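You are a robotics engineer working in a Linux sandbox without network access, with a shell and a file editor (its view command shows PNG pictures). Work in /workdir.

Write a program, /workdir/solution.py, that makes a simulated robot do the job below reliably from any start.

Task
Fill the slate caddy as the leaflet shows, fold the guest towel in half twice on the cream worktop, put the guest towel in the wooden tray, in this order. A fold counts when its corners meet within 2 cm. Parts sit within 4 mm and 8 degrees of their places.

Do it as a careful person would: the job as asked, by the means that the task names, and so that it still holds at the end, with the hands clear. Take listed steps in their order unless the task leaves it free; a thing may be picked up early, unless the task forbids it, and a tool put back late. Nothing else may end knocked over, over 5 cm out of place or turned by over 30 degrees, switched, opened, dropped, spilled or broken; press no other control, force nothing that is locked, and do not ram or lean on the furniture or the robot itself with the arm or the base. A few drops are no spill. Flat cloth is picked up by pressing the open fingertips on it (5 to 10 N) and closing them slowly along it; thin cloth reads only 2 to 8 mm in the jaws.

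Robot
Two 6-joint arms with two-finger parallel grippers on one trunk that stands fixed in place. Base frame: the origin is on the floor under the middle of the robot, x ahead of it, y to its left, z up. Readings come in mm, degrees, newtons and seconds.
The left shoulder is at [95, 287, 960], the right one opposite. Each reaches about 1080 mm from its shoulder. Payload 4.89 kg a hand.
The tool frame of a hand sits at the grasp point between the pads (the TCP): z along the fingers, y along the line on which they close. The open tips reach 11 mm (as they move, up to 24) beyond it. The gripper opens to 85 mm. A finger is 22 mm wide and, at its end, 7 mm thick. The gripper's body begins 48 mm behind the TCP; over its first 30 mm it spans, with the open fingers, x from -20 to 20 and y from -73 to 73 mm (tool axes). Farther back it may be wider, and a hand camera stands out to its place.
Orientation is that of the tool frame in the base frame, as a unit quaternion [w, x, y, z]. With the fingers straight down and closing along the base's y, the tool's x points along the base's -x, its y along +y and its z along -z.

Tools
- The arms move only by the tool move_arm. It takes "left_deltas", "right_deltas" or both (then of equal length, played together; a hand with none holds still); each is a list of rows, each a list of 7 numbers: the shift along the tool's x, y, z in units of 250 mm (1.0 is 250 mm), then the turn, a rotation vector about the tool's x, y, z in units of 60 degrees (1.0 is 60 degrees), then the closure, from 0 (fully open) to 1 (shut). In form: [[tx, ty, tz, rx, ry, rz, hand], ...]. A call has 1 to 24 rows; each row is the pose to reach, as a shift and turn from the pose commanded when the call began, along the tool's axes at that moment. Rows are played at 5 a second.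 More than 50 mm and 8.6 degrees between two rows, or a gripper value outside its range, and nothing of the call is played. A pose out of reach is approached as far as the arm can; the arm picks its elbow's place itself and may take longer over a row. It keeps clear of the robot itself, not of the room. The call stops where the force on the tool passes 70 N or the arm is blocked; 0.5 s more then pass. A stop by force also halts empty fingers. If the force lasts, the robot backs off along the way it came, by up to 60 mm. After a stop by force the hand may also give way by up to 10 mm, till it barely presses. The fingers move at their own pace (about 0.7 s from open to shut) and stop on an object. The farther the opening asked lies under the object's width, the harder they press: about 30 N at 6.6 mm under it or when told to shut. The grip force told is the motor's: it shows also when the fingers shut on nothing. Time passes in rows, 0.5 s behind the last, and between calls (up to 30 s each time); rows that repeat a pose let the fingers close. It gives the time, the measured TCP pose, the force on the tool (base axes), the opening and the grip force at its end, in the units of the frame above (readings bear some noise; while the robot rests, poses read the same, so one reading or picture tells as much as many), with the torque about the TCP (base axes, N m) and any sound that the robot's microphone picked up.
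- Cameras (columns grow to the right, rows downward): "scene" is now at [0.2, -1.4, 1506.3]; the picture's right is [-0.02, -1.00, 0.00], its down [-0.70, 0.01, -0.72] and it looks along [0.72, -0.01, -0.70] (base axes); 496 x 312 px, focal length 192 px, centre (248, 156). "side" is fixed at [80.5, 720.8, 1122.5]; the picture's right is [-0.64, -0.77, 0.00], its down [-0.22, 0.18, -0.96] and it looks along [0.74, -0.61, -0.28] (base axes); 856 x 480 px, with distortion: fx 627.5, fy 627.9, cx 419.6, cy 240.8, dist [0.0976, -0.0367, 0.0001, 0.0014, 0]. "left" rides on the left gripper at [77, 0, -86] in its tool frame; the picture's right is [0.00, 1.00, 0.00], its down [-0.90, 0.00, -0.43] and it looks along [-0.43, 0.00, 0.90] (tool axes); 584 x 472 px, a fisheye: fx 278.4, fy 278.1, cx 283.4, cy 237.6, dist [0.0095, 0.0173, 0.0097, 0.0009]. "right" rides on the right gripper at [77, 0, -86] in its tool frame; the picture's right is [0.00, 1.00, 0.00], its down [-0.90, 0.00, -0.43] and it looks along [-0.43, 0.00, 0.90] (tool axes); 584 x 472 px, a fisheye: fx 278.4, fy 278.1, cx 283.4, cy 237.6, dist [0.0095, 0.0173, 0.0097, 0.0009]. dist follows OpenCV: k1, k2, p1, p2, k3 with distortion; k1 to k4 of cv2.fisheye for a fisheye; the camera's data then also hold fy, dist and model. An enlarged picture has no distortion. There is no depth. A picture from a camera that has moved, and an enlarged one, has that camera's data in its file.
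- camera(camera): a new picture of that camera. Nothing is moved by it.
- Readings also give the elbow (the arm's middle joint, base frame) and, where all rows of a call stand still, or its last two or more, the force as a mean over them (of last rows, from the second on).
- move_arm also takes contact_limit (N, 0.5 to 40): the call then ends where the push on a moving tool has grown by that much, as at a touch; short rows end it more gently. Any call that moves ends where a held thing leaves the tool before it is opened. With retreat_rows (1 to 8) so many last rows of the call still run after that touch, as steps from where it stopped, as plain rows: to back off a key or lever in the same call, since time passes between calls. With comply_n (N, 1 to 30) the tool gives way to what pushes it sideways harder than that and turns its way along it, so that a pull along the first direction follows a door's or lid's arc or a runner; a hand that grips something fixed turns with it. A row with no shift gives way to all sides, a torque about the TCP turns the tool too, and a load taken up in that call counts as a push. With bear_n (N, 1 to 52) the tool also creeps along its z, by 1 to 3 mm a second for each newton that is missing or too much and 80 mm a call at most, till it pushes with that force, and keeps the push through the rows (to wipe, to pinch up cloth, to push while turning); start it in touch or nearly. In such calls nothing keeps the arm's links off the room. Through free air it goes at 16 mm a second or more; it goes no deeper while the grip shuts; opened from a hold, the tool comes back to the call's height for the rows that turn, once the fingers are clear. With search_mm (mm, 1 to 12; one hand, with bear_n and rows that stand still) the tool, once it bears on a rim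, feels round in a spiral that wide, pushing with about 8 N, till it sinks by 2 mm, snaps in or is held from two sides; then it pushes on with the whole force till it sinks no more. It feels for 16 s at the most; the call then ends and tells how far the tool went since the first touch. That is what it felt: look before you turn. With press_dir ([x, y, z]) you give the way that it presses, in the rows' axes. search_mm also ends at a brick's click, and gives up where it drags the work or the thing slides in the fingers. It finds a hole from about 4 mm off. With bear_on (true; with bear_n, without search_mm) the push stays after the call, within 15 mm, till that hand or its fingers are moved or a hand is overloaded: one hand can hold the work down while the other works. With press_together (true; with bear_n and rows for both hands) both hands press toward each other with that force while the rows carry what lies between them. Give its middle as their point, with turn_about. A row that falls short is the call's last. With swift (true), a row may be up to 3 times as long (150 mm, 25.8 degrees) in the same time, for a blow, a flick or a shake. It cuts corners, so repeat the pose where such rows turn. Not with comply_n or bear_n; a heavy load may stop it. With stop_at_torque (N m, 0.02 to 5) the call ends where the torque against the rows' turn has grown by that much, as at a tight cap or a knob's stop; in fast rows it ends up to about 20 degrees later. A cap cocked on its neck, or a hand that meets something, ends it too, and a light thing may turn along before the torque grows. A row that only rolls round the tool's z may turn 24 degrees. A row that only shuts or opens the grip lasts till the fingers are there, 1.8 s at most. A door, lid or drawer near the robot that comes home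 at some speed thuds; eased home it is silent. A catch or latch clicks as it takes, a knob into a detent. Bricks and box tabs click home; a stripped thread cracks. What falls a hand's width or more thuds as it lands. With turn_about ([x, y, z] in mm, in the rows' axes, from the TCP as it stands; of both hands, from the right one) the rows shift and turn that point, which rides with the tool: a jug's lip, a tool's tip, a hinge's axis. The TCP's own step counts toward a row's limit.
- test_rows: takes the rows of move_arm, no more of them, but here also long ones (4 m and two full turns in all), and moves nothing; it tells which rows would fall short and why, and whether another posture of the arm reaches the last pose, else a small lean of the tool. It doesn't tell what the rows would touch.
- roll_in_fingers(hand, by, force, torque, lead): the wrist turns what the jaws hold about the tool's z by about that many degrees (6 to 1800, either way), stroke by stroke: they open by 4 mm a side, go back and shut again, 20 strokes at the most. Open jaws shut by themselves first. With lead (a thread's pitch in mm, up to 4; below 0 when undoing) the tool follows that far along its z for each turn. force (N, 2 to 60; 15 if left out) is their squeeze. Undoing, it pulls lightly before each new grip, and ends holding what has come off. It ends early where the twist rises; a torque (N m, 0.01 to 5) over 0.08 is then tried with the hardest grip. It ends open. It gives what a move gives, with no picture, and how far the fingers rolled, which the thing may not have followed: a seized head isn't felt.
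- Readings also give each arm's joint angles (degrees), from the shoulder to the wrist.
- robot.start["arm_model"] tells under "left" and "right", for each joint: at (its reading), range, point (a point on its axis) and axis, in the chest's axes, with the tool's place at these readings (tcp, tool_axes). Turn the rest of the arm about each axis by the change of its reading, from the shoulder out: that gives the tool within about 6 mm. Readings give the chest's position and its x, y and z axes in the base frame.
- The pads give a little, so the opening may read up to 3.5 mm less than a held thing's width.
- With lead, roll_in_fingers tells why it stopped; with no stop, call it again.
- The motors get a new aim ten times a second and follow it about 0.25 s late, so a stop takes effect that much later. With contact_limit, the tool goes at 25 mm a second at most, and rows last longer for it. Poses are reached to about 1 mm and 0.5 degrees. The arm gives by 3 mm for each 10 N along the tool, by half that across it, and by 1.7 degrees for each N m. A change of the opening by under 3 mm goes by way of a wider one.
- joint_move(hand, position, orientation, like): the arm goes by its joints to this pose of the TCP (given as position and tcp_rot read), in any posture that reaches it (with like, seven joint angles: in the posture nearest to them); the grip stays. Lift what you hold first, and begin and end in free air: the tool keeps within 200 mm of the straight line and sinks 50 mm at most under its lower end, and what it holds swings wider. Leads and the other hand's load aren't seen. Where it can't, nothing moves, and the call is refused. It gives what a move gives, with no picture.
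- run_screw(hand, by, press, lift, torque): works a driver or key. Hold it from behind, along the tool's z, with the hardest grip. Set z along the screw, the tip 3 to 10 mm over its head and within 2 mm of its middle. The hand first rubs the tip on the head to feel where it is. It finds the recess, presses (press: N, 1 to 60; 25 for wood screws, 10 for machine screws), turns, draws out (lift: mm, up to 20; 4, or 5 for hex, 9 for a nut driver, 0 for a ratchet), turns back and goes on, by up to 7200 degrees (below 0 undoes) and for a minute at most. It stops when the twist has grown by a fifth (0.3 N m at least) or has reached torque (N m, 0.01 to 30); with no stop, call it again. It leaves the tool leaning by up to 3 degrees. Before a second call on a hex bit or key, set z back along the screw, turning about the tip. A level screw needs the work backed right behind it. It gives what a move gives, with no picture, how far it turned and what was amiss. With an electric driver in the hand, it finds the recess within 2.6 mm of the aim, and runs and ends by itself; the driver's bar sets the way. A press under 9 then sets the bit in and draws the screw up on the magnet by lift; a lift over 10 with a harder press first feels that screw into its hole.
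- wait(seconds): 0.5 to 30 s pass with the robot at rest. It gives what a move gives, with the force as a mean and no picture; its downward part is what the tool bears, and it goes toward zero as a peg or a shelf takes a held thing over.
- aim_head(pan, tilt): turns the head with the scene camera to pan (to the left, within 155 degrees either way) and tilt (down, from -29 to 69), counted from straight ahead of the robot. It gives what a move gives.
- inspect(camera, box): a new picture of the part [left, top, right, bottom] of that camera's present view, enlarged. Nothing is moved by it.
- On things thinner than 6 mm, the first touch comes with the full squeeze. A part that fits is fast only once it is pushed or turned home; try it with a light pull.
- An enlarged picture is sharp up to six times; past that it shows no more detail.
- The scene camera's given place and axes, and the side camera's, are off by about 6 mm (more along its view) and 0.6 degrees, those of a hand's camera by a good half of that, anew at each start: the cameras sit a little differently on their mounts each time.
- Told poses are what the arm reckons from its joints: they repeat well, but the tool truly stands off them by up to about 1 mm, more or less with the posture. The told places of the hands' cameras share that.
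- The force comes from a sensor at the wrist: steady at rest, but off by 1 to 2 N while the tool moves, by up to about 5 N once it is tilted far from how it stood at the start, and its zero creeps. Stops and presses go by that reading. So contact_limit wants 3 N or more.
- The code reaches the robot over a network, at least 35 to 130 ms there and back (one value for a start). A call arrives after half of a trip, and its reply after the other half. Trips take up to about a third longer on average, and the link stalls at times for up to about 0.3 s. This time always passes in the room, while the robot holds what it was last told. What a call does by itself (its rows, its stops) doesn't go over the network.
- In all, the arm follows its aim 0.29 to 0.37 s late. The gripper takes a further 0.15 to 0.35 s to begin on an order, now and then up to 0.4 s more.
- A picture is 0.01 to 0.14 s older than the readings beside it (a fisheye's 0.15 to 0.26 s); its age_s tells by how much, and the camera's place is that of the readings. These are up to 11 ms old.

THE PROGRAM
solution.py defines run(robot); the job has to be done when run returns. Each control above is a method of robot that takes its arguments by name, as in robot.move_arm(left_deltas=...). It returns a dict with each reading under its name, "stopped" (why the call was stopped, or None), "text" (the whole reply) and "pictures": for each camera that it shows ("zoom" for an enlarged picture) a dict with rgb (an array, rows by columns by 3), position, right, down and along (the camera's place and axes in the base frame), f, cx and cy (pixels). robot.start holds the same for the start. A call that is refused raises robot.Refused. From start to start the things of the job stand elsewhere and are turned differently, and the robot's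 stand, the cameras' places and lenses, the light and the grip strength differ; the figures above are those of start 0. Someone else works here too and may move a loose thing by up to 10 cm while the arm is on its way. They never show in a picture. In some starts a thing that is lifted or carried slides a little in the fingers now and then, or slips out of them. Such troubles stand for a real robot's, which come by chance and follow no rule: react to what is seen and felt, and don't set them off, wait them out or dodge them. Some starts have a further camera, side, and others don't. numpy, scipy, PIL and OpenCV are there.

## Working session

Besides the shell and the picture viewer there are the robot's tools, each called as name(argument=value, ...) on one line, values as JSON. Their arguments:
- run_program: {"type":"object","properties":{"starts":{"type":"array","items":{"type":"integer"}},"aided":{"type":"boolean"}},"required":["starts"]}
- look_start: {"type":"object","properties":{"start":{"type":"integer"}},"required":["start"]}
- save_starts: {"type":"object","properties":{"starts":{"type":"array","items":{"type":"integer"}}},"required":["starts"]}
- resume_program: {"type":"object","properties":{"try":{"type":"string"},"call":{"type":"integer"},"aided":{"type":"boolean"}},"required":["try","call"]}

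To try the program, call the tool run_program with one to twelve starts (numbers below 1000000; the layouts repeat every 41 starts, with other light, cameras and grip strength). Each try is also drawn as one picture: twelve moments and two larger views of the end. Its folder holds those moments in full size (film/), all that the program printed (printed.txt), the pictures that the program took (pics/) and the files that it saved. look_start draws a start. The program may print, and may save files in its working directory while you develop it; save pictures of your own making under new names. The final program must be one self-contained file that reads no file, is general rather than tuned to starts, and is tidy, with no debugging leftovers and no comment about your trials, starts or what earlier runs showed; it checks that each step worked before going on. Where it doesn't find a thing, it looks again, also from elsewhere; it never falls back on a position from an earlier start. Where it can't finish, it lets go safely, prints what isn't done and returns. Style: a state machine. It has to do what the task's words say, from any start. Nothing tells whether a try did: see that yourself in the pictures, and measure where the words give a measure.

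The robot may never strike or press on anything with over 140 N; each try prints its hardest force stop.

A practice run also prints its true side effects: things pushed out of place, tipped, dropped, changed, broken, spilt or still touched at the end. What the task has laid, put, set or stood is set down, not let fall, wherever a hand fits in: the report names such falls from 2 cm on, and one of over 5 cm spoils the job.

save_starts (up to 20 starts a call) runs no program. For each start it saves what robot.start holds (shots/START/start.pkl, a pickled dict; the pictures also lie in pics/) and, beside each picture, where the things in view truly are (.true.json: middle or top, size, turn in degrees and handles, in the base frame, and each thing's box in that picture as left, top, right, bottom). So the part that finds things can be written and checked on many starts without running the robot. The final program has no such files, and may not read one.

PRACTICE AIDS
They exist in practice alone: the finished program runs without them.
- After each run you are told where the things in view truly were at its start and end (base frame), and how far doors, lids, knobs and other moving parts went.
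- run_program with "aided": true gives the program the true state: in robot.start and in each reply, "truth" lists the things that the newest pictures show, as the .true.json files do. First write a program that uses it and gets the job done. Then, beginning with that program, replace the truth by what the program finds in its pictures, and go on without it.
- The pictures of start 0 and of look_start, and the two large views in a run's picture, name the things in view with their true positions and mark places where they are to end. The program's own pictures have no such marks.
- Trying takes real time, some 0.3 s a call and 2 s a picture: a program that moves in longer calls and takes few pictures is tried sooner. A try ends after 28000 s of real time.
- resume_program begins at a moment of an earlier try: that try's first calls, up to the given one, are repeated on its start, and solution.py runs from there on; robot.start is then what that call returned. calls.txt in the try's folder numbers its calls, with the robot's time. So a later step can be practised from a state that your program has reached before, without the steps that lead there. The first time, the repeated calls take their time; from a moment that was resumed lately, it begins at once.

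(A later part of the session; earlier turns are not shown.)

```bash
cd /workdir; cat dev/a_base.py dev/b_view.py
```

```text
from collections import Counter
from copy import copy
from functools import cached_property
from itertools import permutations

import cv2
import numpy as np
from scipy import ndimage
from scipy.optimize import least_squares
from scipy.spatial.distance import cdist
from scipy.spatial.transform import Rotation

HANDS = ("left", "right")
UP = np.array([0.0, 0.0, 1.0])


class Trouble(Exception):
    """A step did not work."""


def unit(v):
    v = np.asarray(v, float)
    return v / max(np.linalg.norm(v), 1e-9)


def dist(a, b):
    return float(np.linalg.norm(np.asarray(a, float) - np.asarray(b, float)))


def heading(degrees):
    return np.array([np.cos(np.radians(degrees)), np.sin(np.radians(degrees))])


def bearing(v):
    return float(np.degrees(np.arctan2(v[1], v[0])))


def wrap(angle, period=360.0):
    return (angle + period / 2) % period - period / 2


def across(v):
    return np.array([-v[1], v[0]])


def at(xy, z):
    return np.array([xy[0], xy[1], z], float)


def turn(rotvec_degrees):
    return Rotation.from_rotvec(np.asarray(rotvec_degrees, float), degrees=True).as_matrix()


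def spin(degrees):
    c, s = heading(degrees)
    return np.array([[c, -s, 0], [s, c, 0], [0, 0, 1.0]])


# ----------------------------------------------------------------------------
# Poses and kinematics
# ----------------------------------------------------------------------------

FINGERS_DOWN = np.diag([-1.0, 1.0, -1.0])
ARM_BASE = {"left": np.array([60.0, 420.0, 960.0]), "right": np.array([60.0, -420.0, 960.0])}
INWARD = {"left": -1.0, "right": 1.0}
UPPER_ARM, FOREARM, WRIST_SIDE, WRIST_OUT, WRIST_TO_TCP = 425.0, 392.1, 133.3, 99.7, 242.0
CAMERA_ON_HAND = np.array([77.0, 0.0, -86.0])
FULL_OPENING = 85.0


class Pose:
    """A place of the TCP with the fingers' direction and opening.

    The fingers point down and are turned by yaw (at 0 they close along y and the hand's
    camera looks ahead); then they lean toward the level vector lean by its length in degrees.
    """

    def __init__(self, p, yaw=0.0, lean=(0.0, 0.0), gap=FULL_OPENING):
        self.p = np.array(p, float)
        self.yaw = float(yaw)
        self.lean = np.array(lean, float)
        self.gap = float(gap)

    @classmethod
    def from_matrix(cls, p, matrix, gap=FULL_OPENING):
        z = matrix[:, 2]
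        lean = unit(z[:2]) * np.degrees(np.arccos(np.clip(-z[2], -1, 1)))
        level = turn([lean[1], -lean[0], 0]).T @ matrix
        return cls(p, bearing(-level[:, 0]), lean, gap)

    @property
    def R(self):
        return turn([self.lean[1], -self.lean[0], 0]) @ spin(self.yaw) @ FINGERS_DOWN

    @property
    def level(self):
        return np.linalg.norm(self.lean) > 62

    def but(self, **changes):
        values = dict(p=self.p, yaw=self.yaw, lean=self.lean, gap=self.gap)
        values.update(changes)
        return Pose(**values)

    def moved(self, shift):
        return self.but(p=self.p + shift)

    def backed(self, length):
        return self.moved(-length * self.R[:, 2])

    def lifted(self, z):
        return self.but(p=at(self.p, z))

    def toward(self, other, t):
        return Pose(self.p + (other.p - self.p) * t, self.yaw + (other.yaw - self.yaw) * t,
                    self.lean + (other.lean - self.lean) * t, self.gap + (other.gap - self.gap) * t)


def outward(hand, p):
    """The direction, in degrees, in which the arm lies when its hand is over p."""
    d = np.asarray(p)[:2] - ARM_BASE[hand][:2]
    side = np.arcsin(min(1.0, WRIST_SIDE / np.linalg.norm(d)))
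    return bearing(d) - INWARD[hand] * np.degrees(side)


def unwound(hand, p, yaw, period=360.0):
    """The equivalent yaw that twists the wrist least."""
    middle = outward(hand, p)
    return middle + wrap(yaw - middle, period)


def posture(hand, pose, spare=8.0):
    """The arm's joints in the base frame (elbow and three at the wrist), or None out of reach."""
    R, base = pose.R, ARM_BASE[hand]
    z = R[:, 2]
    wrist3 = pose.p - WRIST_TO_TCP * z
    if dist(wrist3[:2], base[:2]) < 2 * WRIST_SIDE:
        return None
    u = at(heading(outward(hand, wrist3)), 0)
    n = at(across(u), 0)
    if abs(z @ n) > 0.94:
        return None
    axis = unit(np.cross(z, n))
    wrist2 = wrist3 - WRIST_OUT * axis
    wrist1 = wrist2 - INWARD[hand] * WRIST_SIDE * n
    r, h = (wrist1 - base) @ u, wrist1[2] - base[2]
    span = np.hypot(r, h)
    if not 200 < span < UPPER_ARM + FOREARM - spare:
        return None
    roll = np.degrees(np.arctan2(np.cross(axis, -R[:, 0]) @ z, -axis @ R[:, 0]))
    if abs(roll) > 168 or abs(pose.yaw - outward(hand, wrist3) + roll) > 90:
        return None
    rise = np.arctan2(h, r) + np.arccos((span ** 2 + UPPER_ARM ** 2 - FOREARM ** 2) / (2 * span * UPPER_ARM))
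    elbow = base + UPPER_ARM * (np.cos(rise) * u + np.sin(rise) * UP)
    forearm = np.degrees(np.arctan2((wrist1 - elbow) @ u, (wrist1 - elbow)[2])) % 360
    if forearm + np.degrees(np.arctan2(axis[2], axis @ u)) > 269:
        return None
    return elbow, wrist1, wrist2, wrist3


def reachable(hand, *poses, spare=8.0):
    return all(posture(hand, pose, spare) is not None for pose in poses)


def within_reach(hand, pose, spare=10.0):
    """The pose, leant as little as it takes to reach it: outward or, if its fingers lie level, downward."""
    way = -unit(pose.lean) if pose.level else heading(outward(hand, pose.p))
    for tilt in range(0, 62, 2):
        leant = pose.but(lean=pose.lean + way * tilt)
        if reachable(hand, leant, spare=spare):
            return leant
    raise Trouble(f"the {hand} hand does not reach {pose.p.round()}")


def limbs(hand, pose):
    """Balls (middles and radii) that cover the hand, the wrist and the forearm."""
    joints = posture(hand, pose, spare=0.0)
    if joints is None:
        return None
    elbow, wrist1, wrist2, wrist3 = joints
    x, y, z = pose.R.T
    half = pose.gap / 2 + 6
    rods = [(pose.p + 12 * z + side * half * y, pose.p - 45 * z + side * half * y, 13) for side in (-1, 1)]
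    rods += [(pose.p - 70 * z - 52 * y, pose.p - 70 * z + 52 * y, 22),
             (pose.p - 105 * z, wrist3 - 20 * z, 45),
             (pose.p - 115 * z, pose.p + pose.R @ CAMERA_ON_HAND, 22),
             (wrist3, wrist2 + 20 * unit(wrist2 - wrist3), 48),
             (wrist2, wrist1 + 20 * unit(wrist1 - wrist2), 48),
             (wrist1, elbow, 48)]
    middles = np.concatenate([np.linspace(a, b, 10) for a, b, _ in rods])
    return middles, np.repeat([radius for _, _, radius in rods], 10)


def clearance(left, right):
    """The room between the two arms at these poses; negative if they meet or do not reach."""
    a, b = limbs("left", left), limbs("right", right)
    if a is None or b is None:
        return -100.0
    return float((np.linalg.norm(a[0][:, None] - b[0][None], axis=2) - a[1][:, None] - b[1][None]).min())


def tip_length(gap):
    """How far the fingertips stand out beyond the TCP at this opening."""
    return float(np.interp(gap, [0, 20, 35, 51, 68, 85], [24.3, 23.9, 22.8, 20.5, 16.7, 11.0]))


# ----------------------------------------------------------------------------
# Moving
# ----------------------------------------------------------------------------

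class Arms:
    """Turns poses in the base frame into the robot's rows and keeps its latest readings."""

    def __init__(self, robot):
        self.robot = robot
        self.readings = robot.start
        self.aim = {}
        for hand in HANDS:
            squeezing = self.readings[hand + "_finger_force"] > 3
            self.aim[hand] = self.measured(hand).but(gap=0 if squeezing else min(self.width(hand), FULL_OPENING))

    def measured(self, hand):
        w, x, y, z = self.readings[hand + "_tcp_rot"]
        pose = Pose.from_matrix(self.readings[hand + "_position"], Rotation.from_quat([x, y, z, w]).as_matrix())
        return pose.but(yaw=unwound(hand, pose.p, pose.yaw), gap=self.width(hand))

    def width(self, hand):
        return self.readings[hand + "_grip_width"]

    def force(self, hand):
        return np.array(self.readings[hand + "_force"])

    def wait(self, seconds):
        self.readings = self.robot.wait(seconds=seconds)

    def is_off(self, hand):
        pose, aim = self.measured(hand), self.aim[hand]
        return dist(pose.p, aim.p) > 15 or Rotation.from_matrix(pose.R.T @ aim.R).magnitude() > 0.1

    def resync(self, hand):
        """Takes the measured pose as the one from which the next rows count."""
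        pose, old = self.measured(hand), self.aim[hand]
        self.aim[hand] = pose.but(yaw=old.yaw + wrap(pose.yaw - old.yaw), gap=old.gap)

    def play(self, rows, **options):
        """Plays lists of poses, one pose a row. Returns why it was stopped, or None."""
        count = max(len(poses) for poses in rows.values())
        rows = {hand: poses + poses[-1:] * (count - len(poses)) for hand, poses in rows.items()}
        for first in range(0, count, 24):
            deltas = {}
            for hand, poses in rows.items():
                origin, back = self.aim[hand].p, self.aim[hand].R.T
                deltas[hand + "_deltas"] = [
                    [*(back @ (pose.p - origin) / 250).tolist(),
                     *(Rotation.from_matrix(back @ pose.R).as_rotvec(degrees=True) / 60).tolist(),
                     float(np.clip(1 - pose.gap / FULL_OPENING, 0, 1))] for pose in poses[first:first + 24]]
            self.readings = self.robot.move_arm(**deltas, **options)
            stopped = self.readings["stopped"]
            yielding = "bear_n" in options
            short = False
            for hand, poses in rows.items():
                self.aim[hand] = poses[first:first + 24][-1]
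                short |= self.is_off(hand) and not (stopped or yielding)
                self.resync(hand)
            if short:
                raise Trouble("an arm fell short of its pose")
            if stopped:
                return stopped
        return None

    def move(self, goals, step=46.0, rows=1, hold=0, **options):
        """Moves hands together along straight legs; goals holds a pose or a list of poses for each hand."""
        legs = {hand: [self.aim[hand]] + (way if isinstance(way, list) else [way]) for hand, way in goals.items()}
        count = max(len(way) for way in legs.values())
        legs = {hand: way + way[-1:] * (count - len(way)) for hand, way in legs.items()}
        played = {hand: [] for hand in legs}
        for k in range(1, count):
            n = rows
            for way in legs.values():
                a, b = way[k - 1], way[k]
                angle = np.hypot(b.yaw - a.yaw, dist(a.lean, b.lean))
                n = max(n, int(np.ceil(dist(a.p, b.p) / step)), int(np.ceil(angle / 7.5)))
            for hand, way in legs.items():
                played[hand] += [way[k - 1].toward(way[k], j / n) for j in range(1, n + 1)]
        return self.play({hand: poses + poses[-1:] * hold for hand, poses in played.items()}, **options)


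# ----------------------------------------------------------------------------
# Cameras
# ----------------------------------------------------------------------------
TABLE_Z = 740.0
WORK_AREA = np.array([[540.0, -640.0], [1250.0, 820.0]])

# Each colour as log(red / green) and log(blue / green), less those of the worktop.
TINTS = {"dental kit": (-0.53, -0.33), "soap": (0.0, -0.03), "shower gel": (-0.95, 0.03),
         "lotion": (0.35, 0.12), "conditioner": (0.26, 0.62), "shampoo": (0.2, -0.95),
         "caddy": (-0.08, 0.13), "leaflet": (-0.08, 0.13), "tray": (0.37, -0.34),
         "towel": (-0.35, 0.33), "worktop": (0.0, 0.0)}


class Camera:
    """What is learnt of a camera: how it is shifted and turned on its mount, and the worktop's colour in it."""

    def __init__(self):
        self.error = np.zeros(6)
        self.white = None


class View:
    """A picture with its camera, the arms as screens before it, and the area (two corners) where things can be."""

    def __init__(self, camera, picture, screens=(), area=WORK_AREA):
        self.camera, self.screens, self.area = camera, list(screens), area
        self.rgb = picture["rgb"]
        self.told_origin = np.array(picture["position"], float)
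        along = unit(picture["along"])
        right = unit(np.cross(picture["down"], along))
        self.told_axes = np.column_stack([right, np.cross(along, right), along])
        self.focal = np.array([picture["f"], picture.get("fy", picture["f"])])
        self.middle = np.array([picture["cx"], picture["cy"]]) - 0.5
        self.fisheye = np.array(picture["dist"][:4]) if picture.get("model") == "fisheye" else None
        self.size = np.array(self.rgb.shape[1::-1])
        self.smooth = cv2.GaussianBlur(self.rgb.astype(np.float32), (0, 0), 0.7)
        if camera.white is None:
            camera.white = self.worktop_colour()

    def worktop_colour(self):
        """The commonest colour among the lighter ones on the worktop."""
        pixels = self.project(np.mgrid[660:950:8, -500:550:8, TABLE_Z:TABLE_Z + 1].reshape(3, -1).T)
        colours = self.sample(pixels[self.shows(pixels)]) + 4
        green = np.percentile(colours[:, 1], 60)
        colours = colours[colours[:, 1] > 0.8 * green]
        return np.median(colours / colours[:, 1:2], axis=0) * green - 4

    @property
    def origin(self):
        return self.told_origin + self.told_axes @ self.camera.error[:3]

    @property
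    def axes(self):
        return self.told_axes @ turn(self.camera.error[3:])

    def bent(self, angle):
        return angle * (1 + sum(k * angle ** (2 * i + 2) for i, k in enumerate(self.fisheye)))

    def project(self, points):
        v = (np.asarray(points, float) - self.origin) @ self.axes
        if self.fisheye is None:
            flat = v[..., :2] / np.maximum(v[..., 2:], 1.0)
        else:
            off = np.linalg.norm(v[..., :2], axis=-1, keepdims=True) + 1e-9
            flat = v[..., :2] / off * self.bent(np.arctan2(off, v[..., 2:]))
        return flat * self.focal + self.middle

    def rays(self, pixels):
        flat = (np.asarray(pixels, float) - self.middle) / self.focal
        off = np.linalg.norm(flat, axis=-1, keepdims=True) + 1e-9
        if self.fisheye is None:
            angle = np.arctan(off)
        else:
            angles = np.linspace(0, 1.6, 400)
            angle = np.interp(off, self.bent(angles), angles)
        return np.concatenate([flat / off * np.sin(angle), np.cos(angle)], axis=-1) @ self.axes.T

    def on_level(self, pixels, z):
        """Where these pixels lie if they are at the height z."""
        rays = self.rays(pixels)
        return self.origin + rays * (z - self.origin[2]) / np.minimum(rays[..., 2:], -1e-3)

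    def shows(self, pixels, margin=3.0):
        inside = np.all((pixels > margin) & (pixels < self.size - 1 - margin), axis=-1)
        if self.fisheye is not None:
            inside &= np.linalg.norm((pixels - self.middle) / self.focal, axis=-1) < 1.05
        return inside

    def sample(self, pixels, image=None):
        image = self.smooth if image is None else image
        flat = np.asarray(pixels, np.float32).reshape(-1, 2)
        padded = np.resize(flat, (-(-len(flat) // 512) or 1, 512, 2))
        values = cv2.remap(image, padded, None, cv2.INTER_LINEAR, borderMode=cv2.BORDER_REPLICATE)
        return values.reshape(-1, *image.shape[2:])[:len(flat)].reshape(*np.shape(pixels)[:-1], *image.shape[2:])

    def grain(self, p):
        """The size of a pixel at this place, in mm."""
        return dist(p, self.origin) / self.focal[0]

    @cached_property
    def tints(self):
        """Each pixel's two tints, and the log of its brightness against the worktop's."""
        logs = np.log((cv2.GaussianBlur(self.smooth, (0, 0), 0.7) + 4) / (self.camera.white + 4))
        return np.dstack([logs[..., 0] - logs[..., 1], logs[..., 2] - logs[..., 1], logs.mean(axis=2)])

    def coloured(self, name):
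        """The pixels that have this thing's colour."""
        tint, light = np.array(TINTS[name]), self.tints[..., 2]
        strength = np.linalg.norm(tint)
        if name == "worktop":
            return np.all(np.abs(self.tints[..., :2]) < (0.035, 0.05), axis=2) & (light > -0.4)
        if name == "soap":
            return np.all(np.abs(self.tints[..., :2] - tint) < (0.07, 0.09), axis=2) & (light > -1.0)
        along, aside = self.tints[..., :2] @ unit(tint), np.abs(self.tints[..., :2] @ across(unit(tint)))
        if strength < 0.2:
            return (along > 0.04) & (along < 0.24) & (aside < 0.08) & (light < -0.3)
        return (along > min(0.55 * strength, 0.25)) & (aside < 0.02 + 0.25 * along) & (light > -2.0)

    def past_arms(self, overhang):
        """The pixels that look past the arms at the area where things can be, or so far before its front."""
        pixels = np.mgrid[2:self.size[1]:4, 2:self.size[0]:4][::-1].transpose(1, 2, 0)
        spots = self.on_level(pixels, TABLE_Z + 5)
        low, high = self.area[0] - (overhang, 0), self.area[1]
        mask = self.shows(pixels) & np.all((spots[..., :2] > low) & (spots[..., :2] < high), axis=2)
        for screen in self.screens:
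            mask[mask] = ~screen.hides(self.origin, spots[mask])
        return cv2.resize(mask.astype(np.uint8), tuple(self.size), interpolation=cv2.INTER_NEAREST) > 0

    @cached_property
    def work_area(self):
        return self.past_arms(0.0)

    @cached_property
    def edge_field(self):
        """The sharp edges as vectors of twice their angle, nearly 1 long where they stand out of the grain."""
        logs = np.log(self.smooth + 25)
        logs -= cv2.GaussianBlur(logs, (0, 0), 3.5)
        gx, gy = (cv2.Sobel(logs, cv2.CV_32F, *order) / 8 for order in ((1, 0), (0, 1)))
        field = np.dstack([(gx * gx - gy * gy).mean(axis=2), (2 * gx * gy).mean(axis=2)])
        field = cv2.GaussianBlur(field, (0, 0), 0.8)
        power = np.linalg.norm(field, axis=2, keepdims=True)
        return (field / (power + 10 * np.percentile(power[self.rgb.min(axis=2) > 30], 35) + 1e-6)).astype(np.float32)
```

```bash
cd /workdir; cat dev/h_cloth.py dev/h_spread.py
```

```text
# ----------------------------------------------------------------------------
# Seeing the towel
# ----------------------------------------------------------------------------

TOWEL_LENGTH, TOWEL_WIDTH = 405.0, 272.0
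LEVEL = np.eye(3)[:2]


def cloth_pixels(view):
    """The pixels that show the towel; bluish grey counts only beside its full colour."""
    tinted = view.coloured("towel")
    core = tinted & (view.tints[..., :2] @ unit(TINTS["towel"]) > 0.37)
    return grown(tinted & grown(grown(core, -1), 3), 1)


def straight_line(points):
    """The middle and the direction, from first to last, of a line through these points, and their scatter about it."""
    middle = points.mean(axis=0)
    _, spreads, axes = np.linalg.svd(points - middle, full_matrices=False)
    return middle, axes[0] * np.sign(axes[0] @ (points[-1] - points[0])), spreads[1] / np.sqrt(len(points))


def crossing(first, second):
    """Where two lines meet; each is given by a point and a direction."""
    steps = np.linalg.lstsq(np.column_stack([first[1], -second[1]]), second[0] - first[0], rcond=None)[0]
    return first[0] + steps[0] * first[1]


class Corner:
    """A point of an outline with the two edges that leave it, and how far each runs straight."""

    def __init__(self, p, edges, lengths):
        self.p, self.edges, self.lengths = p, np.array(edges), np.array(lengths)

    @property
    def angle(self):
        return np.degrees(np.arccos(np.clip(self.edges[0] @ self.edges[1], -1, 1)))

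    @property
    def inward(self):
        return unit(self.edges.sum(axis=0))


class Outline:
    """The outline of the largest patch of a mask, as it falls on a plane; it has a point for each mm."""

    def __init__(self, view, mask, origin, axes):
        self.eye, self.origin, self.axes = view.origin, np.array(origin, float), np.array(axes)
        contours, _ = cv2.findContours(mask.astype(np.uint8), cv2.RETR_EXTERNAL, cv2.CHAIN_APPROX_NONE)
        pixels = max(contours, key=cv2.contourArea, default=np.zeros((1, 1, 2)))[:, 0].astype(float)
        if len(pixels) < 100:
            raise Trouble("the towel is not in view")
        rays, normal = view.rays(ndimage.gaussian_filter1d(pixels, 1.0, axis=0, mode="wrap")), np.cross(*self.axes)
        depths = np.clip((self.origin - self.eye) @ normal / (rays @ normal), 50, 2000)
        flat = (self.eye + rays * depths[:, None] - self.origin) @ self.axes.T
        self.area = cv2.contourArea(flat.astype(np.float32), oriented=True)
        flat, self.area = flat[::1 if self.area > 0 else -1], abs(self.area)
        lengths = np.cumsum(np.linalg.norm(flat - np.roll(flat, 1, axis=0), axis=1))
        self.flat = np.column_stack([np.interp(np.arange(lengths[-1]), lengths, values, period=lengths[-1])
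                                     for values in flat.T])
        self.points = self.origin + self.flat @ self.axes
        self.clear = view.shows(view.project(self.points), 5.0) & ~hidden(view, self.points, None, ())

    def run(self, index, first, last):
        """The indices from first to last, counted along the outline from this index."""
        return (index + np.arange(first, last, np.sign(last - first))) % len(self.flat)

    def tips(self, scale, widest):
        """The indices at which the outline, taken at this scale, is pointed, with an angle under widest."""
        ahead, behind = (np.roll(self.flat, shift, axis=0) - self.flat for shift in (-scale, scale))
        angles = np.degrees(np.arctan2(behind[:, 1], behind[:, 0]) - np.arctan2(ahead[:, 1], ahead[:, 0])) % 360
        sharpest = ndimage.minimum_filter1d(angles, 2 * scale + 1, mode="wrap")
        return [index for index in np.flatnonzero((angles == sharpest) & (angles < widest)) if self.clear[index]]

    def tip(self, index, scale):
        """The outline's point at this index with the chords that leave it."""
        ends = self.points[(index + np.array([scale, -scale])) % len(self.flat)]
        return Corner(self.points[index], [unit(end - self.points[index]) for end in ends], (scale, scale))

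    def corner(self, index, longest):
        """Where the straight stretches on both sides of a tip meet."""
        lines = []
        for way in (1, -1):
            for length in range(longest, 10, -4):
                run = self.run(index, 3 * way, length * way)
                middle, edge, scatter = straight_line(self.flat[run])
                if scatter < 0.6 and self.clear[run].all():
                    break
            lines.append((middle, edge, length))
        _, edges, lengths = map(np.array, zip(*lines))
        p = crossing(*lines)
        p = p if dist(p, self.flat[index]) < 6 else self.flat[index]
        return Corner(self.origin + p @ self.axes, edges @ self.axes, lengths)

    def corner_near(self, xy, reach, longest=44):
        """The square corner that is nearest to this place, or None."""
        corners = [self.corner(index, longest) for index in self.tips(20, 125)]
        return min((corner for corner in corners if dist(corner.p[:2], xy) < reach),
                   key=lambda corner: dist(corner.p[:2], xy), default=None)


def lying_outline(view, z):
    return Outline(view, cloth_pixels(view) & view.past_arms(80.0), UP * z, LEVEL)


def hanging_outline(view, top, facing=None):
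    """The outline on an upright plane through top, which faces the camera unless another way is given."""
    facing = unit((top - view.origin)[:2]) if facing is None else facing
    mask = cloth_pixels(view)
    labels, _ = ndimage.label(mask)
    pixels = view.project(top + np.mgrid[-40:41:10, -40:41:10, -300:-100:10].reshape(3, -1).T)
    seen = view.sample(pixels[view.shows(pixels)].round(), labels.astype(np.float32)).astype(int)
    return Outline(view, mask & (labels == np.bincount(seen[seen > 0], minlength=1).argmax()), top,
                   [at(across(facing), 0), UP])


class Flap:
    """A corner that stands out from the hanging towel: its place p and the direction of its lower edge."""

    def __init__(self, eyes, corners):
        rays = [unit(corner.p - eye) for eye, corner in zip(eyes, corners)]
        steps = np.linalg.lstsq(np.column_stack([rays[0], -rays[1]]), eyes[1] - eyes[0], rcond=None)[0]
        ends = [eye + step * ray for eye, step, ray in zip(eyes, steps, rays)]
        self.p, self.doubt = np.mean(ends, axis=0), dist(*ends)
        lower = [min(corner.edges, key=lambda edge: edge[2]) for corner in corners]
        edge = np.cross(*(np.cross(ray, edge) for ray, edge in zip(rays, lower)))
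        self.edge = unit(edge * (edge @ lower[0]))

    def fits_under(self, top):
        """Whether it can be the end of a short edge that hangs from top."""
        depth, aside = top[2] - self.p[2], dist(top[:2], self.p[:2])
        return self.doubt < 10 and 185 < depth < 258 and aside < 150 and self.edge[2] > -0.68


def side_corners(outline, top):
    """The sharp corners at the sides of the hanging towel, about as far below its top as its short edge is long."""
    corners = []
    for index in outline.tips(12, 135):
        corner = outline.corner(index, 28)
        low, high = np.argsort(corner.edges[:, 2])
        if (150 < top[2] - corner.p[2] < 310 and corner.angle < 122 and corner.edges[high, 2] > 0.6
                and -0.8 < corner.edges[low, 2] < 0.4 and corner.lengths[low] > 12):
            corners.append(corner)
    return corners


# ----------------------------------------------------------------------------
# States: picking the towel up and spreading it between the hands
# ----------------------------------------------------------------------------

HANG_Z, SPREAD_Z = 1255.0, 1190.0
OTHER = {"left": "right", "right": "left"}


class Spreading(Filling):
    """One hand lets the towel hang from a corner, and the other takes the next corner along the short edge.

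    A corner that was pinched from the worktop lies rolled in the fingers, so it is let go and taken anew in the air.
    """

    holder, flap, ears = "right", None, None
    pinched, dropped_at = True, None
    tried_spots, misses, hand_overs = (), 0, 0

    @property
    def front(self):
        return self.worktop.front

    @property
    def free_strip(self):
        """The right and the left bound of the bare worktop between the tray and the caddy."""
        corners = np.array([(-0.5, -0.5, 0), (-0.5, 0.5, 0), (0.5, -0.5, 0), (0.5, 0.5, 0)])
        return (self.tray.world(corners * self.tray.size)[:, 1].max(),
                self.caddy.world(corners * self.caddy.size)[:, 1].min())

    @property
    def fold_y(self):
        right, left = self.free_strip
        return min(right + TOWEL_WIDTH / 2 + 45, (right + left) / 2)

    def has_cloth(self, *hands):
        return all(self.arms.aim[hand].gap == 0 and self.arms.width(hand) > 1.2 for hand in hands)

    def move(self, goals, **options):
        stopped = self.arms.move(goals, **options)
        if stopped:
            raise Trouble(stopped)

    def set_gap(self, gap, *hands):
        self.arms.move({hand: self.arms.aim[hand].but(gap=gap) for hand in hands})

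    def pinch(self, hand, pose, press, rows, drift=0.0):
        """Presses the open fingers on the cloth under the pose and shuts them along it; a drift keeps one in place."""
        arms = self.arms
        arms.move({hand: pose.lifted(TABLE_Z + 8)}, contact_limit=4)
        arms.move({hand: arms.aim[hand].moved(drift).but(gap=0)}, rows=rows, bear_n=press,
                  press_dir=(arms.aim[hand].R.T @ -UP).tolist())
        S.st('pinch') #dev

    def pinch_pose(self, spot, closing):
        """The nearer hand, and its pose over this spot of cloth with the fingers closing along this way."""
        hand = "right" if dist(spot, ARM_BASE["right"][:2]) < 50 + dist(spot, ARM_BASE["left"][:2]) else "left"
        pose = Pose(at(spot, TABLE_Z + 10), unwound(hand, spot, bearing(closing) - 90, 180), gap=50)
        return hand, within_reach(hand, pose).lifted(805)

    def tip_pose(self, tip):
        return self.pinch_pose((tip.p + 14 * tip.inward)[:2], across(tip.inward))

    def is_free(self, pose):
        points = hand_points(pose.lifted(TABLE_Z + 24))
        return pose.p[0] > self.front + 10 and all(thing.room(points).min() > 3 for thing in self.things())

    def pinch_up(self, hand, pose):
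        """Pinches the cloth under the pose and lifts it a little. Returns whether it is held."""
        now = self.arms.aim[hand]
        pose = pose.but(yaw=now.yaw + wrap(pose.yaw - now.yaw, 180))
        self.move({hand: [pose.lifted(850), pose]})
        self.pinch(hand, pose, 7, 3)
        self.move({hand: self.arms.aim[hand].moved(UP * 40)}, step=20)
        if not self.has_cloth(hand):
            self.set_gap(50, hand)
            return False
        self.holder, self.pinched, self.folds, self.stowed = hand, True, 0, False
        self.tried_spots, self.misses, self.hand_overs = (), 0, 0
        return True

    def was_tried(self, spot):
        return any(dist(spot[:2], other[:2]) < 30 for other in self.tried_spots)

    def pick_towel(self):
        """Pinches the towel at a free tip that is sharp, far from the heap's bulk and in easy reach."""
        view = self.overlook()
        outline = lying_outline(view, TABLE_Z + 10)
        S.keep('heap',view); S.tw('heap') #dev
        tips = [outline.tip(index, 30) for index in outline.tips(30, 135)]
        tips = [tip for tip in tips if self.is_free(self.tip_pose(tip)[1]) and not self.was_tried(tip.p)]
        if not tips:
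            return self.pull_towel_out
        bulk = outline.flat.mean(axis=0) if self.dropped_at is None else self.dropped_at
        tip = max(tips, key=lambda tip: dist(tip.p[:2], bulk) - tip.angle - dist(tip.p, ARM_BASE["right"]) / 4)
        hand, pose = self.tip_pose(tip)
        self.travel({hand: within_reach(hand, pose.lifted(880))})
        view = self.eyes.hand(hand)
        outline = lying_outline(view, TABLE_Z + 10)
        S.keep('heap close',view) #dev
        close = min((outline.tip(index, 30) for index in outline.tips(30, 150)),
                    key=lambda other: dist(other.p, tip.p), default=None)
        note('tip',tip.p,tip.angle,close and (close.p,close.angle),'nearest true',min(dist(c[:2],(close or tip).p[:2]) for c in S.own())) #dev
        self.tried_spots += (tip.p,)
        if close is None or dist(close.p, tip.p) > 35 or self.tip_pose(close)[0] != hand:
            return self.pick_towel
        return self.raise_towel if self.pinch_up(*self.tip_pose(close)) else self.pick_towel

    def pull_towel_out(self):
        """Takes a towel that offers no free corner by its middle, to lay it out anew."""
        view = self.overlook()
        flat = lying_outline(view, TABLE_Z + 15).flat.astype(np.float32)
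        S.keep('heap',view); S.tw('to pull out') #dev
        (x0, y0), (x1, y1) = flat.min(axis=0), flat.max(axis=0)
        spots = sorted(np.mgrid[max(x0, self.front + 25):x1:12, y0:y1:12].reshape(2, -1).T,
                       key=lambda spot: -cv2.pointPolygonTest(flat, spot.tolist(), True))
        for spot in spots[:60]:
            hand, pose = self.pinch_pose(spot, heading(90))
            in_tray = np.all(np.abs(self.tray.own(pose.p)[:2]) < self.tray.size[:2] / 2 - 45)
            if (in_tray or self.is_free(pose)) and not self.was_tried(spot):
                self.tried_spots += (spot,)
                self.travel({hand: within_reach(hand, pose.lifted(880))})
                return self.drop_towel if self.pinch_up(hand, pose) else self.pull_towel_out
        self.tried_spots = ()
        raise Trouble("the towel cannot be pinched where it lies")

    def hanging_pose(self, hand, yaw):
        right, left = self.free_strip
        p = np.array([self.front + 70, min(left - 90, 0 if hand == "left" else max(right + 60, -150)), HANG_Z])
        return within_reach(hand, Pose(p, outward(hand, p), gap=0)).but(yaw=yaw)

    def raise_towel(self):
        hand, now = self.holder, self.arms.aim[self.holder]
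        top = self.hanging_pose(hand, now.yaw)
        middle = within_reach(hand, now.toward(top, 0.5).lifted(1030))
        self.move({hand: [middle, top.but(yaw=outward(hand, top.p) + np.copysign(100, now.yaw))]}, step=35)
        return self.seek_flap

    def watching_pose(self, z):
        """The free hand's pose from which its camera looks level at the hanging towel."""
        way = 20 * INWARD[OTHER[self.holder]]
        return Pose(at(self.arms.aim[self.holder].p[:2] - 190 * heading(way), z), way, 76 * heading(way))

    def watch_corners(self, z):
        """The camera's place at this height and the side corners that it shows, once they are at rest."""
        free, top = OTHER[self.holder], self.arms.aim[self.holder].p
        if dist(self.arms.aim[free].p, self.watching_pose(z).p) > 5:
            self.move({free: self.watching_pose(z)}, hold=2)
        before = []
        for _ in range(5):
            view = self.eyes.hand(free)
            corners = side_corners(hanging_outline(view, top), top)
            S.keep('hang',view); S.nb(self,view,corners) #dev
            if not corners or any(dist(a.p, b.p) < 3 for a in corners for b in before):
                break
            before = corners
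            self.arms.wait(0.7)
        return view.origin, corners

    def sight_flap(self):
        """Looks at the hanging towel from two heights. Returns the corner next to the held one if it stands out."""
        top, now = (self.arms.aim[hand].p for hand in (self.holder, OTHER[self.holder]))
        first, second = sorted((HANG_Z - 150, HANG_Z - 290), key=lambda z: abs(z - now[2]))
        eye, corners = self.watch_corners(first)
        if not corners:
            return None
        other_eye, others = self.watch_corners(second)
        flaps = [Flap((eye, other_eye), (a, b)) for a in corners for b in others]
        for f in flaps: note('   flap',f.p-top,'d',dist(f.p,top),'doubt',f.doubt,'dir',bearing(f.edge),'slope',np.degrees(np.arcsin(f.edge[2])),'err',S.near(f.p)) #dev
        return max((flap for flap in flaps if flap.fits_under(top)), key=lambda flap: flap.p[2], default=None)

    def flap_pose(self, flap):
        """The free hand's pose with its fingers round the flap, or None if the flap is turned too far from it."""
        free, direction = OTHER[self.holder], bearing(flap.edge)
        for way in sorted(np.arange(0, 106, 5) * INWARD[free], key=lambda way: abs(wrap(way - direction))):
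            pose = Pose(flap.p + 12 * UP, way, 66 * heading(way), gap=46)
            pose = pose.backed(-2).moved(10 * pose.R[:, 1] * (pose.R[:, 1] @ flap.edge))
            if abs(wrap(way - direction)) < 36 and reachable(free, pose, pose.backed(90)):
                return pose
        return None

    def seek_flap(self):
        """Turns the towel step by step till the next corner stands out toward the free hand."""
        hand, free = self.holder, OTHER[self.holder]
        self.move({free: self.watching_pose(HANG_Z - 150)}, hold=2)
        wanted = self.arms.aim[hand].yaw
        poses = [self.hanging_pose(hand, wanted + 26 * step) for step in range(-13, 14)]
        poses = [pose for pose in poses if reachable(hand, pose)]
        while poses:
            pose = min(poses, key=lambda pose: abs(pose.yaw - wanted))
            poses.remove(pose)
            self.move({hand: pose}, rows=int(abs(pose.yaw - self.arms.aim[hand].yaw) / 6) + 2, hold=6)
            if not self.has_cloth(hand):
                break
            self.flap = self.sight_flap()
            if self.flap and self.flap_pose(self.flap):
                return self.take_flap
            if self.flap:
                wanted = unwound(hand, pose.p, pose.yaw + 80 * INWARD[free] - bearing(self.flap.edge))
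        return self.drop_towel

    def take_flap(self):
        """Closes the free hand on the flap and brings both hands to one height, with the short edge slack between them."""
        free, axis = OTHER[self.holder], self.arms.aim[self.holder].p
        pose, now = self.flap_pose(self.flap), self.arms.aim[free]
        before = pose.backed(90)
        detour = now.toward(before, 0.5)
        detour = detour.but(p=at(axis[:2] + 215 * unit((detour.p - axis)[:2]), detour.p[2]))
        self.move({free: [detour, before]})
        self.move({free: pose}, step=30)
        self.set_gap(0, free)
        S.snap(); note('TAKE way',pose.yaw,'w',self.arms.width(free),'corner in tool',S.near(self.arms.aim[free].p,self.arms.aim[free].R)) #dev
        if not self.has_cloth(free):
            self.move({free: [pose, before, detour]})
            self.misses += 1
            return self.seek_flap if self.misses < 3 else self.drop_towel
        self.holder = free
        if self.pinched:
            return self.hand_over
        return self.stretch_towel

    def spread_pose(self, hand, p):
        """The pose at which the hand holds its corner with the towel hanging across the robot's view."""
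        return within_reach(hand, Pose(p, 90 * INWARD[hand], gap=0))

    def hand_over(self):
        """Lets the towel hang from the newer grip; the older one lets its corner go where it will stand out."""
        new, old = self.holder, OTHER[self.holder]
        way = 80 * INWARD[old]
        top, now = self.hanging_pose(new, way + 180 * INWARD[new]), self.arms.aim[old]
        aside = at(-heading(way), 0)
        level = within_reach(old, now.but(p=top.p + 190 * aside - 65 * UP, lean=(0, 0), yaw=way))
        low = Pose(top.p + 110 * aside - 215 * UP, way, 62 * heading(way), gap=0)
        self.move({new: [top.lifted(SPREAD_Z), top], old: [level, low]}, step=25, hold=3)
        self.set_gap(46, old)
        self.move({old: low.but(gap=46).backed(90)}, step=30)
        self.pinched, self.hand_overs = False, self.hand_overs + 1
        S.snap(); S.tw('handed over') #dev
        return self.seek_flap if self.hand_overs < 6 else self.drop_towel

    def stretch_towel(self):
        """Draws the short edge taut, checks that the towel hangs flat, and measures how its corners lie in the fingers."""
        arms, x, y = self.arms, self.front + 60, self.fold_y
        self.move({hand: self.spread_pose(hand, [x, y - 95 * INWARD[hand], SPREAD_Z]) for hand in HANDS}, step=25, hold=3)
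        for hand in HANDS:
            half = 115 if hand == "left" else 170
            if arms.move({hand: self.spread_pose(hand, [x, y - half * INWARD[hand], SPREAD_Z])}, contact_limit=3):
                break
        span = dist(arms.aim["left"].p, arms.aim["right"].p)
        S.st('stretched %.0f'%span) #dev
        if not self.has_cloth(*HANDS):
            return self.drop_towel
        if span < 215:
            return self.hand_over
        self.move({hand: self.spread_pose(hand, [x, y - (span / 2 - 3) * INWARD[hand], SPREAD_Z]) for hand in HANDS},
                  step=15, hold=5)
        top = np.array([x, y, SPREAD_Z])
        view = self.eyes.zoom(top - 150 * UP, 720)
        S.keep('spread',view); S.tw('spread'); note('true ears',[S.near(arms.aim[h].p) for h in HANDS]) #dev
        points = hanging_outline(view, top, heading(0)).points
        levels = [points[abs(SPREAD_Z - depth - points[:, 2]) < 8, 1] for depth in range(40, 350, 50)]
        note('widths',[np.ptp(l) if len(l) else 0 for l in levels]) #dev
        if not all(len(level) and abs(np.ptp(level) - TOWEL_WIDTH) < 16 for level in levels):
            return self.hand_over
        self.ears = {}
        for hand in HANDS:
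            inward, rise = ((points - arms.aim[hand].p)[:, 1:] * (INWARD[hand], 1)).T
            self.ears[hand] = np.clip([-inward[abs(rise + 45) < 8].min(), rise[abs(inward - 25) < 6].max(initial=-20) - 3],
                                      (0, -20), (24, 6))
        note('ears',list(self.ears.values())) #dev
        return self.lay_towel

    def drop_towel(self):
        """Lays the towel down, drawing it out so that its lowest corner stays free as a tail, and lets go."""
        arms = self.arms
        holding = [hand for hand in (self.holder, OTHER[self.holder]) if self.has_cloth(hand)][:1]
        for hand in HANDS:
            if hand not in holding:
                self.set_gap(46, hand)
                self.park(hand)
        for hand in holding:
            right, left = self.free_strip
            way = [Pose([self.front + x, y, z], outward(hand, (self.front + x, y)), gap=0) for x, y, z in (
                (30, right + 70, HANG_Z), (220, right + 70, 1115), (220, left - 130, 930), (70, left - 130, 790))]
            lifted = within_reach(hand, arms.aim[hand].lifted(max(arms.aim[hand].p[2], 1000)))
            self.move({hand: [lifted, within_reach(hand, way[0])]}, step=30, hold=6)
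            self.move({hand: [within_reach(hand, pose) for pose in way[1:]]}, step=25)
            self.set_gap(60, hand)
            self.dropped_at = way[-1].p[:2]
        self.folds = 0
        return self.pick_towel
```

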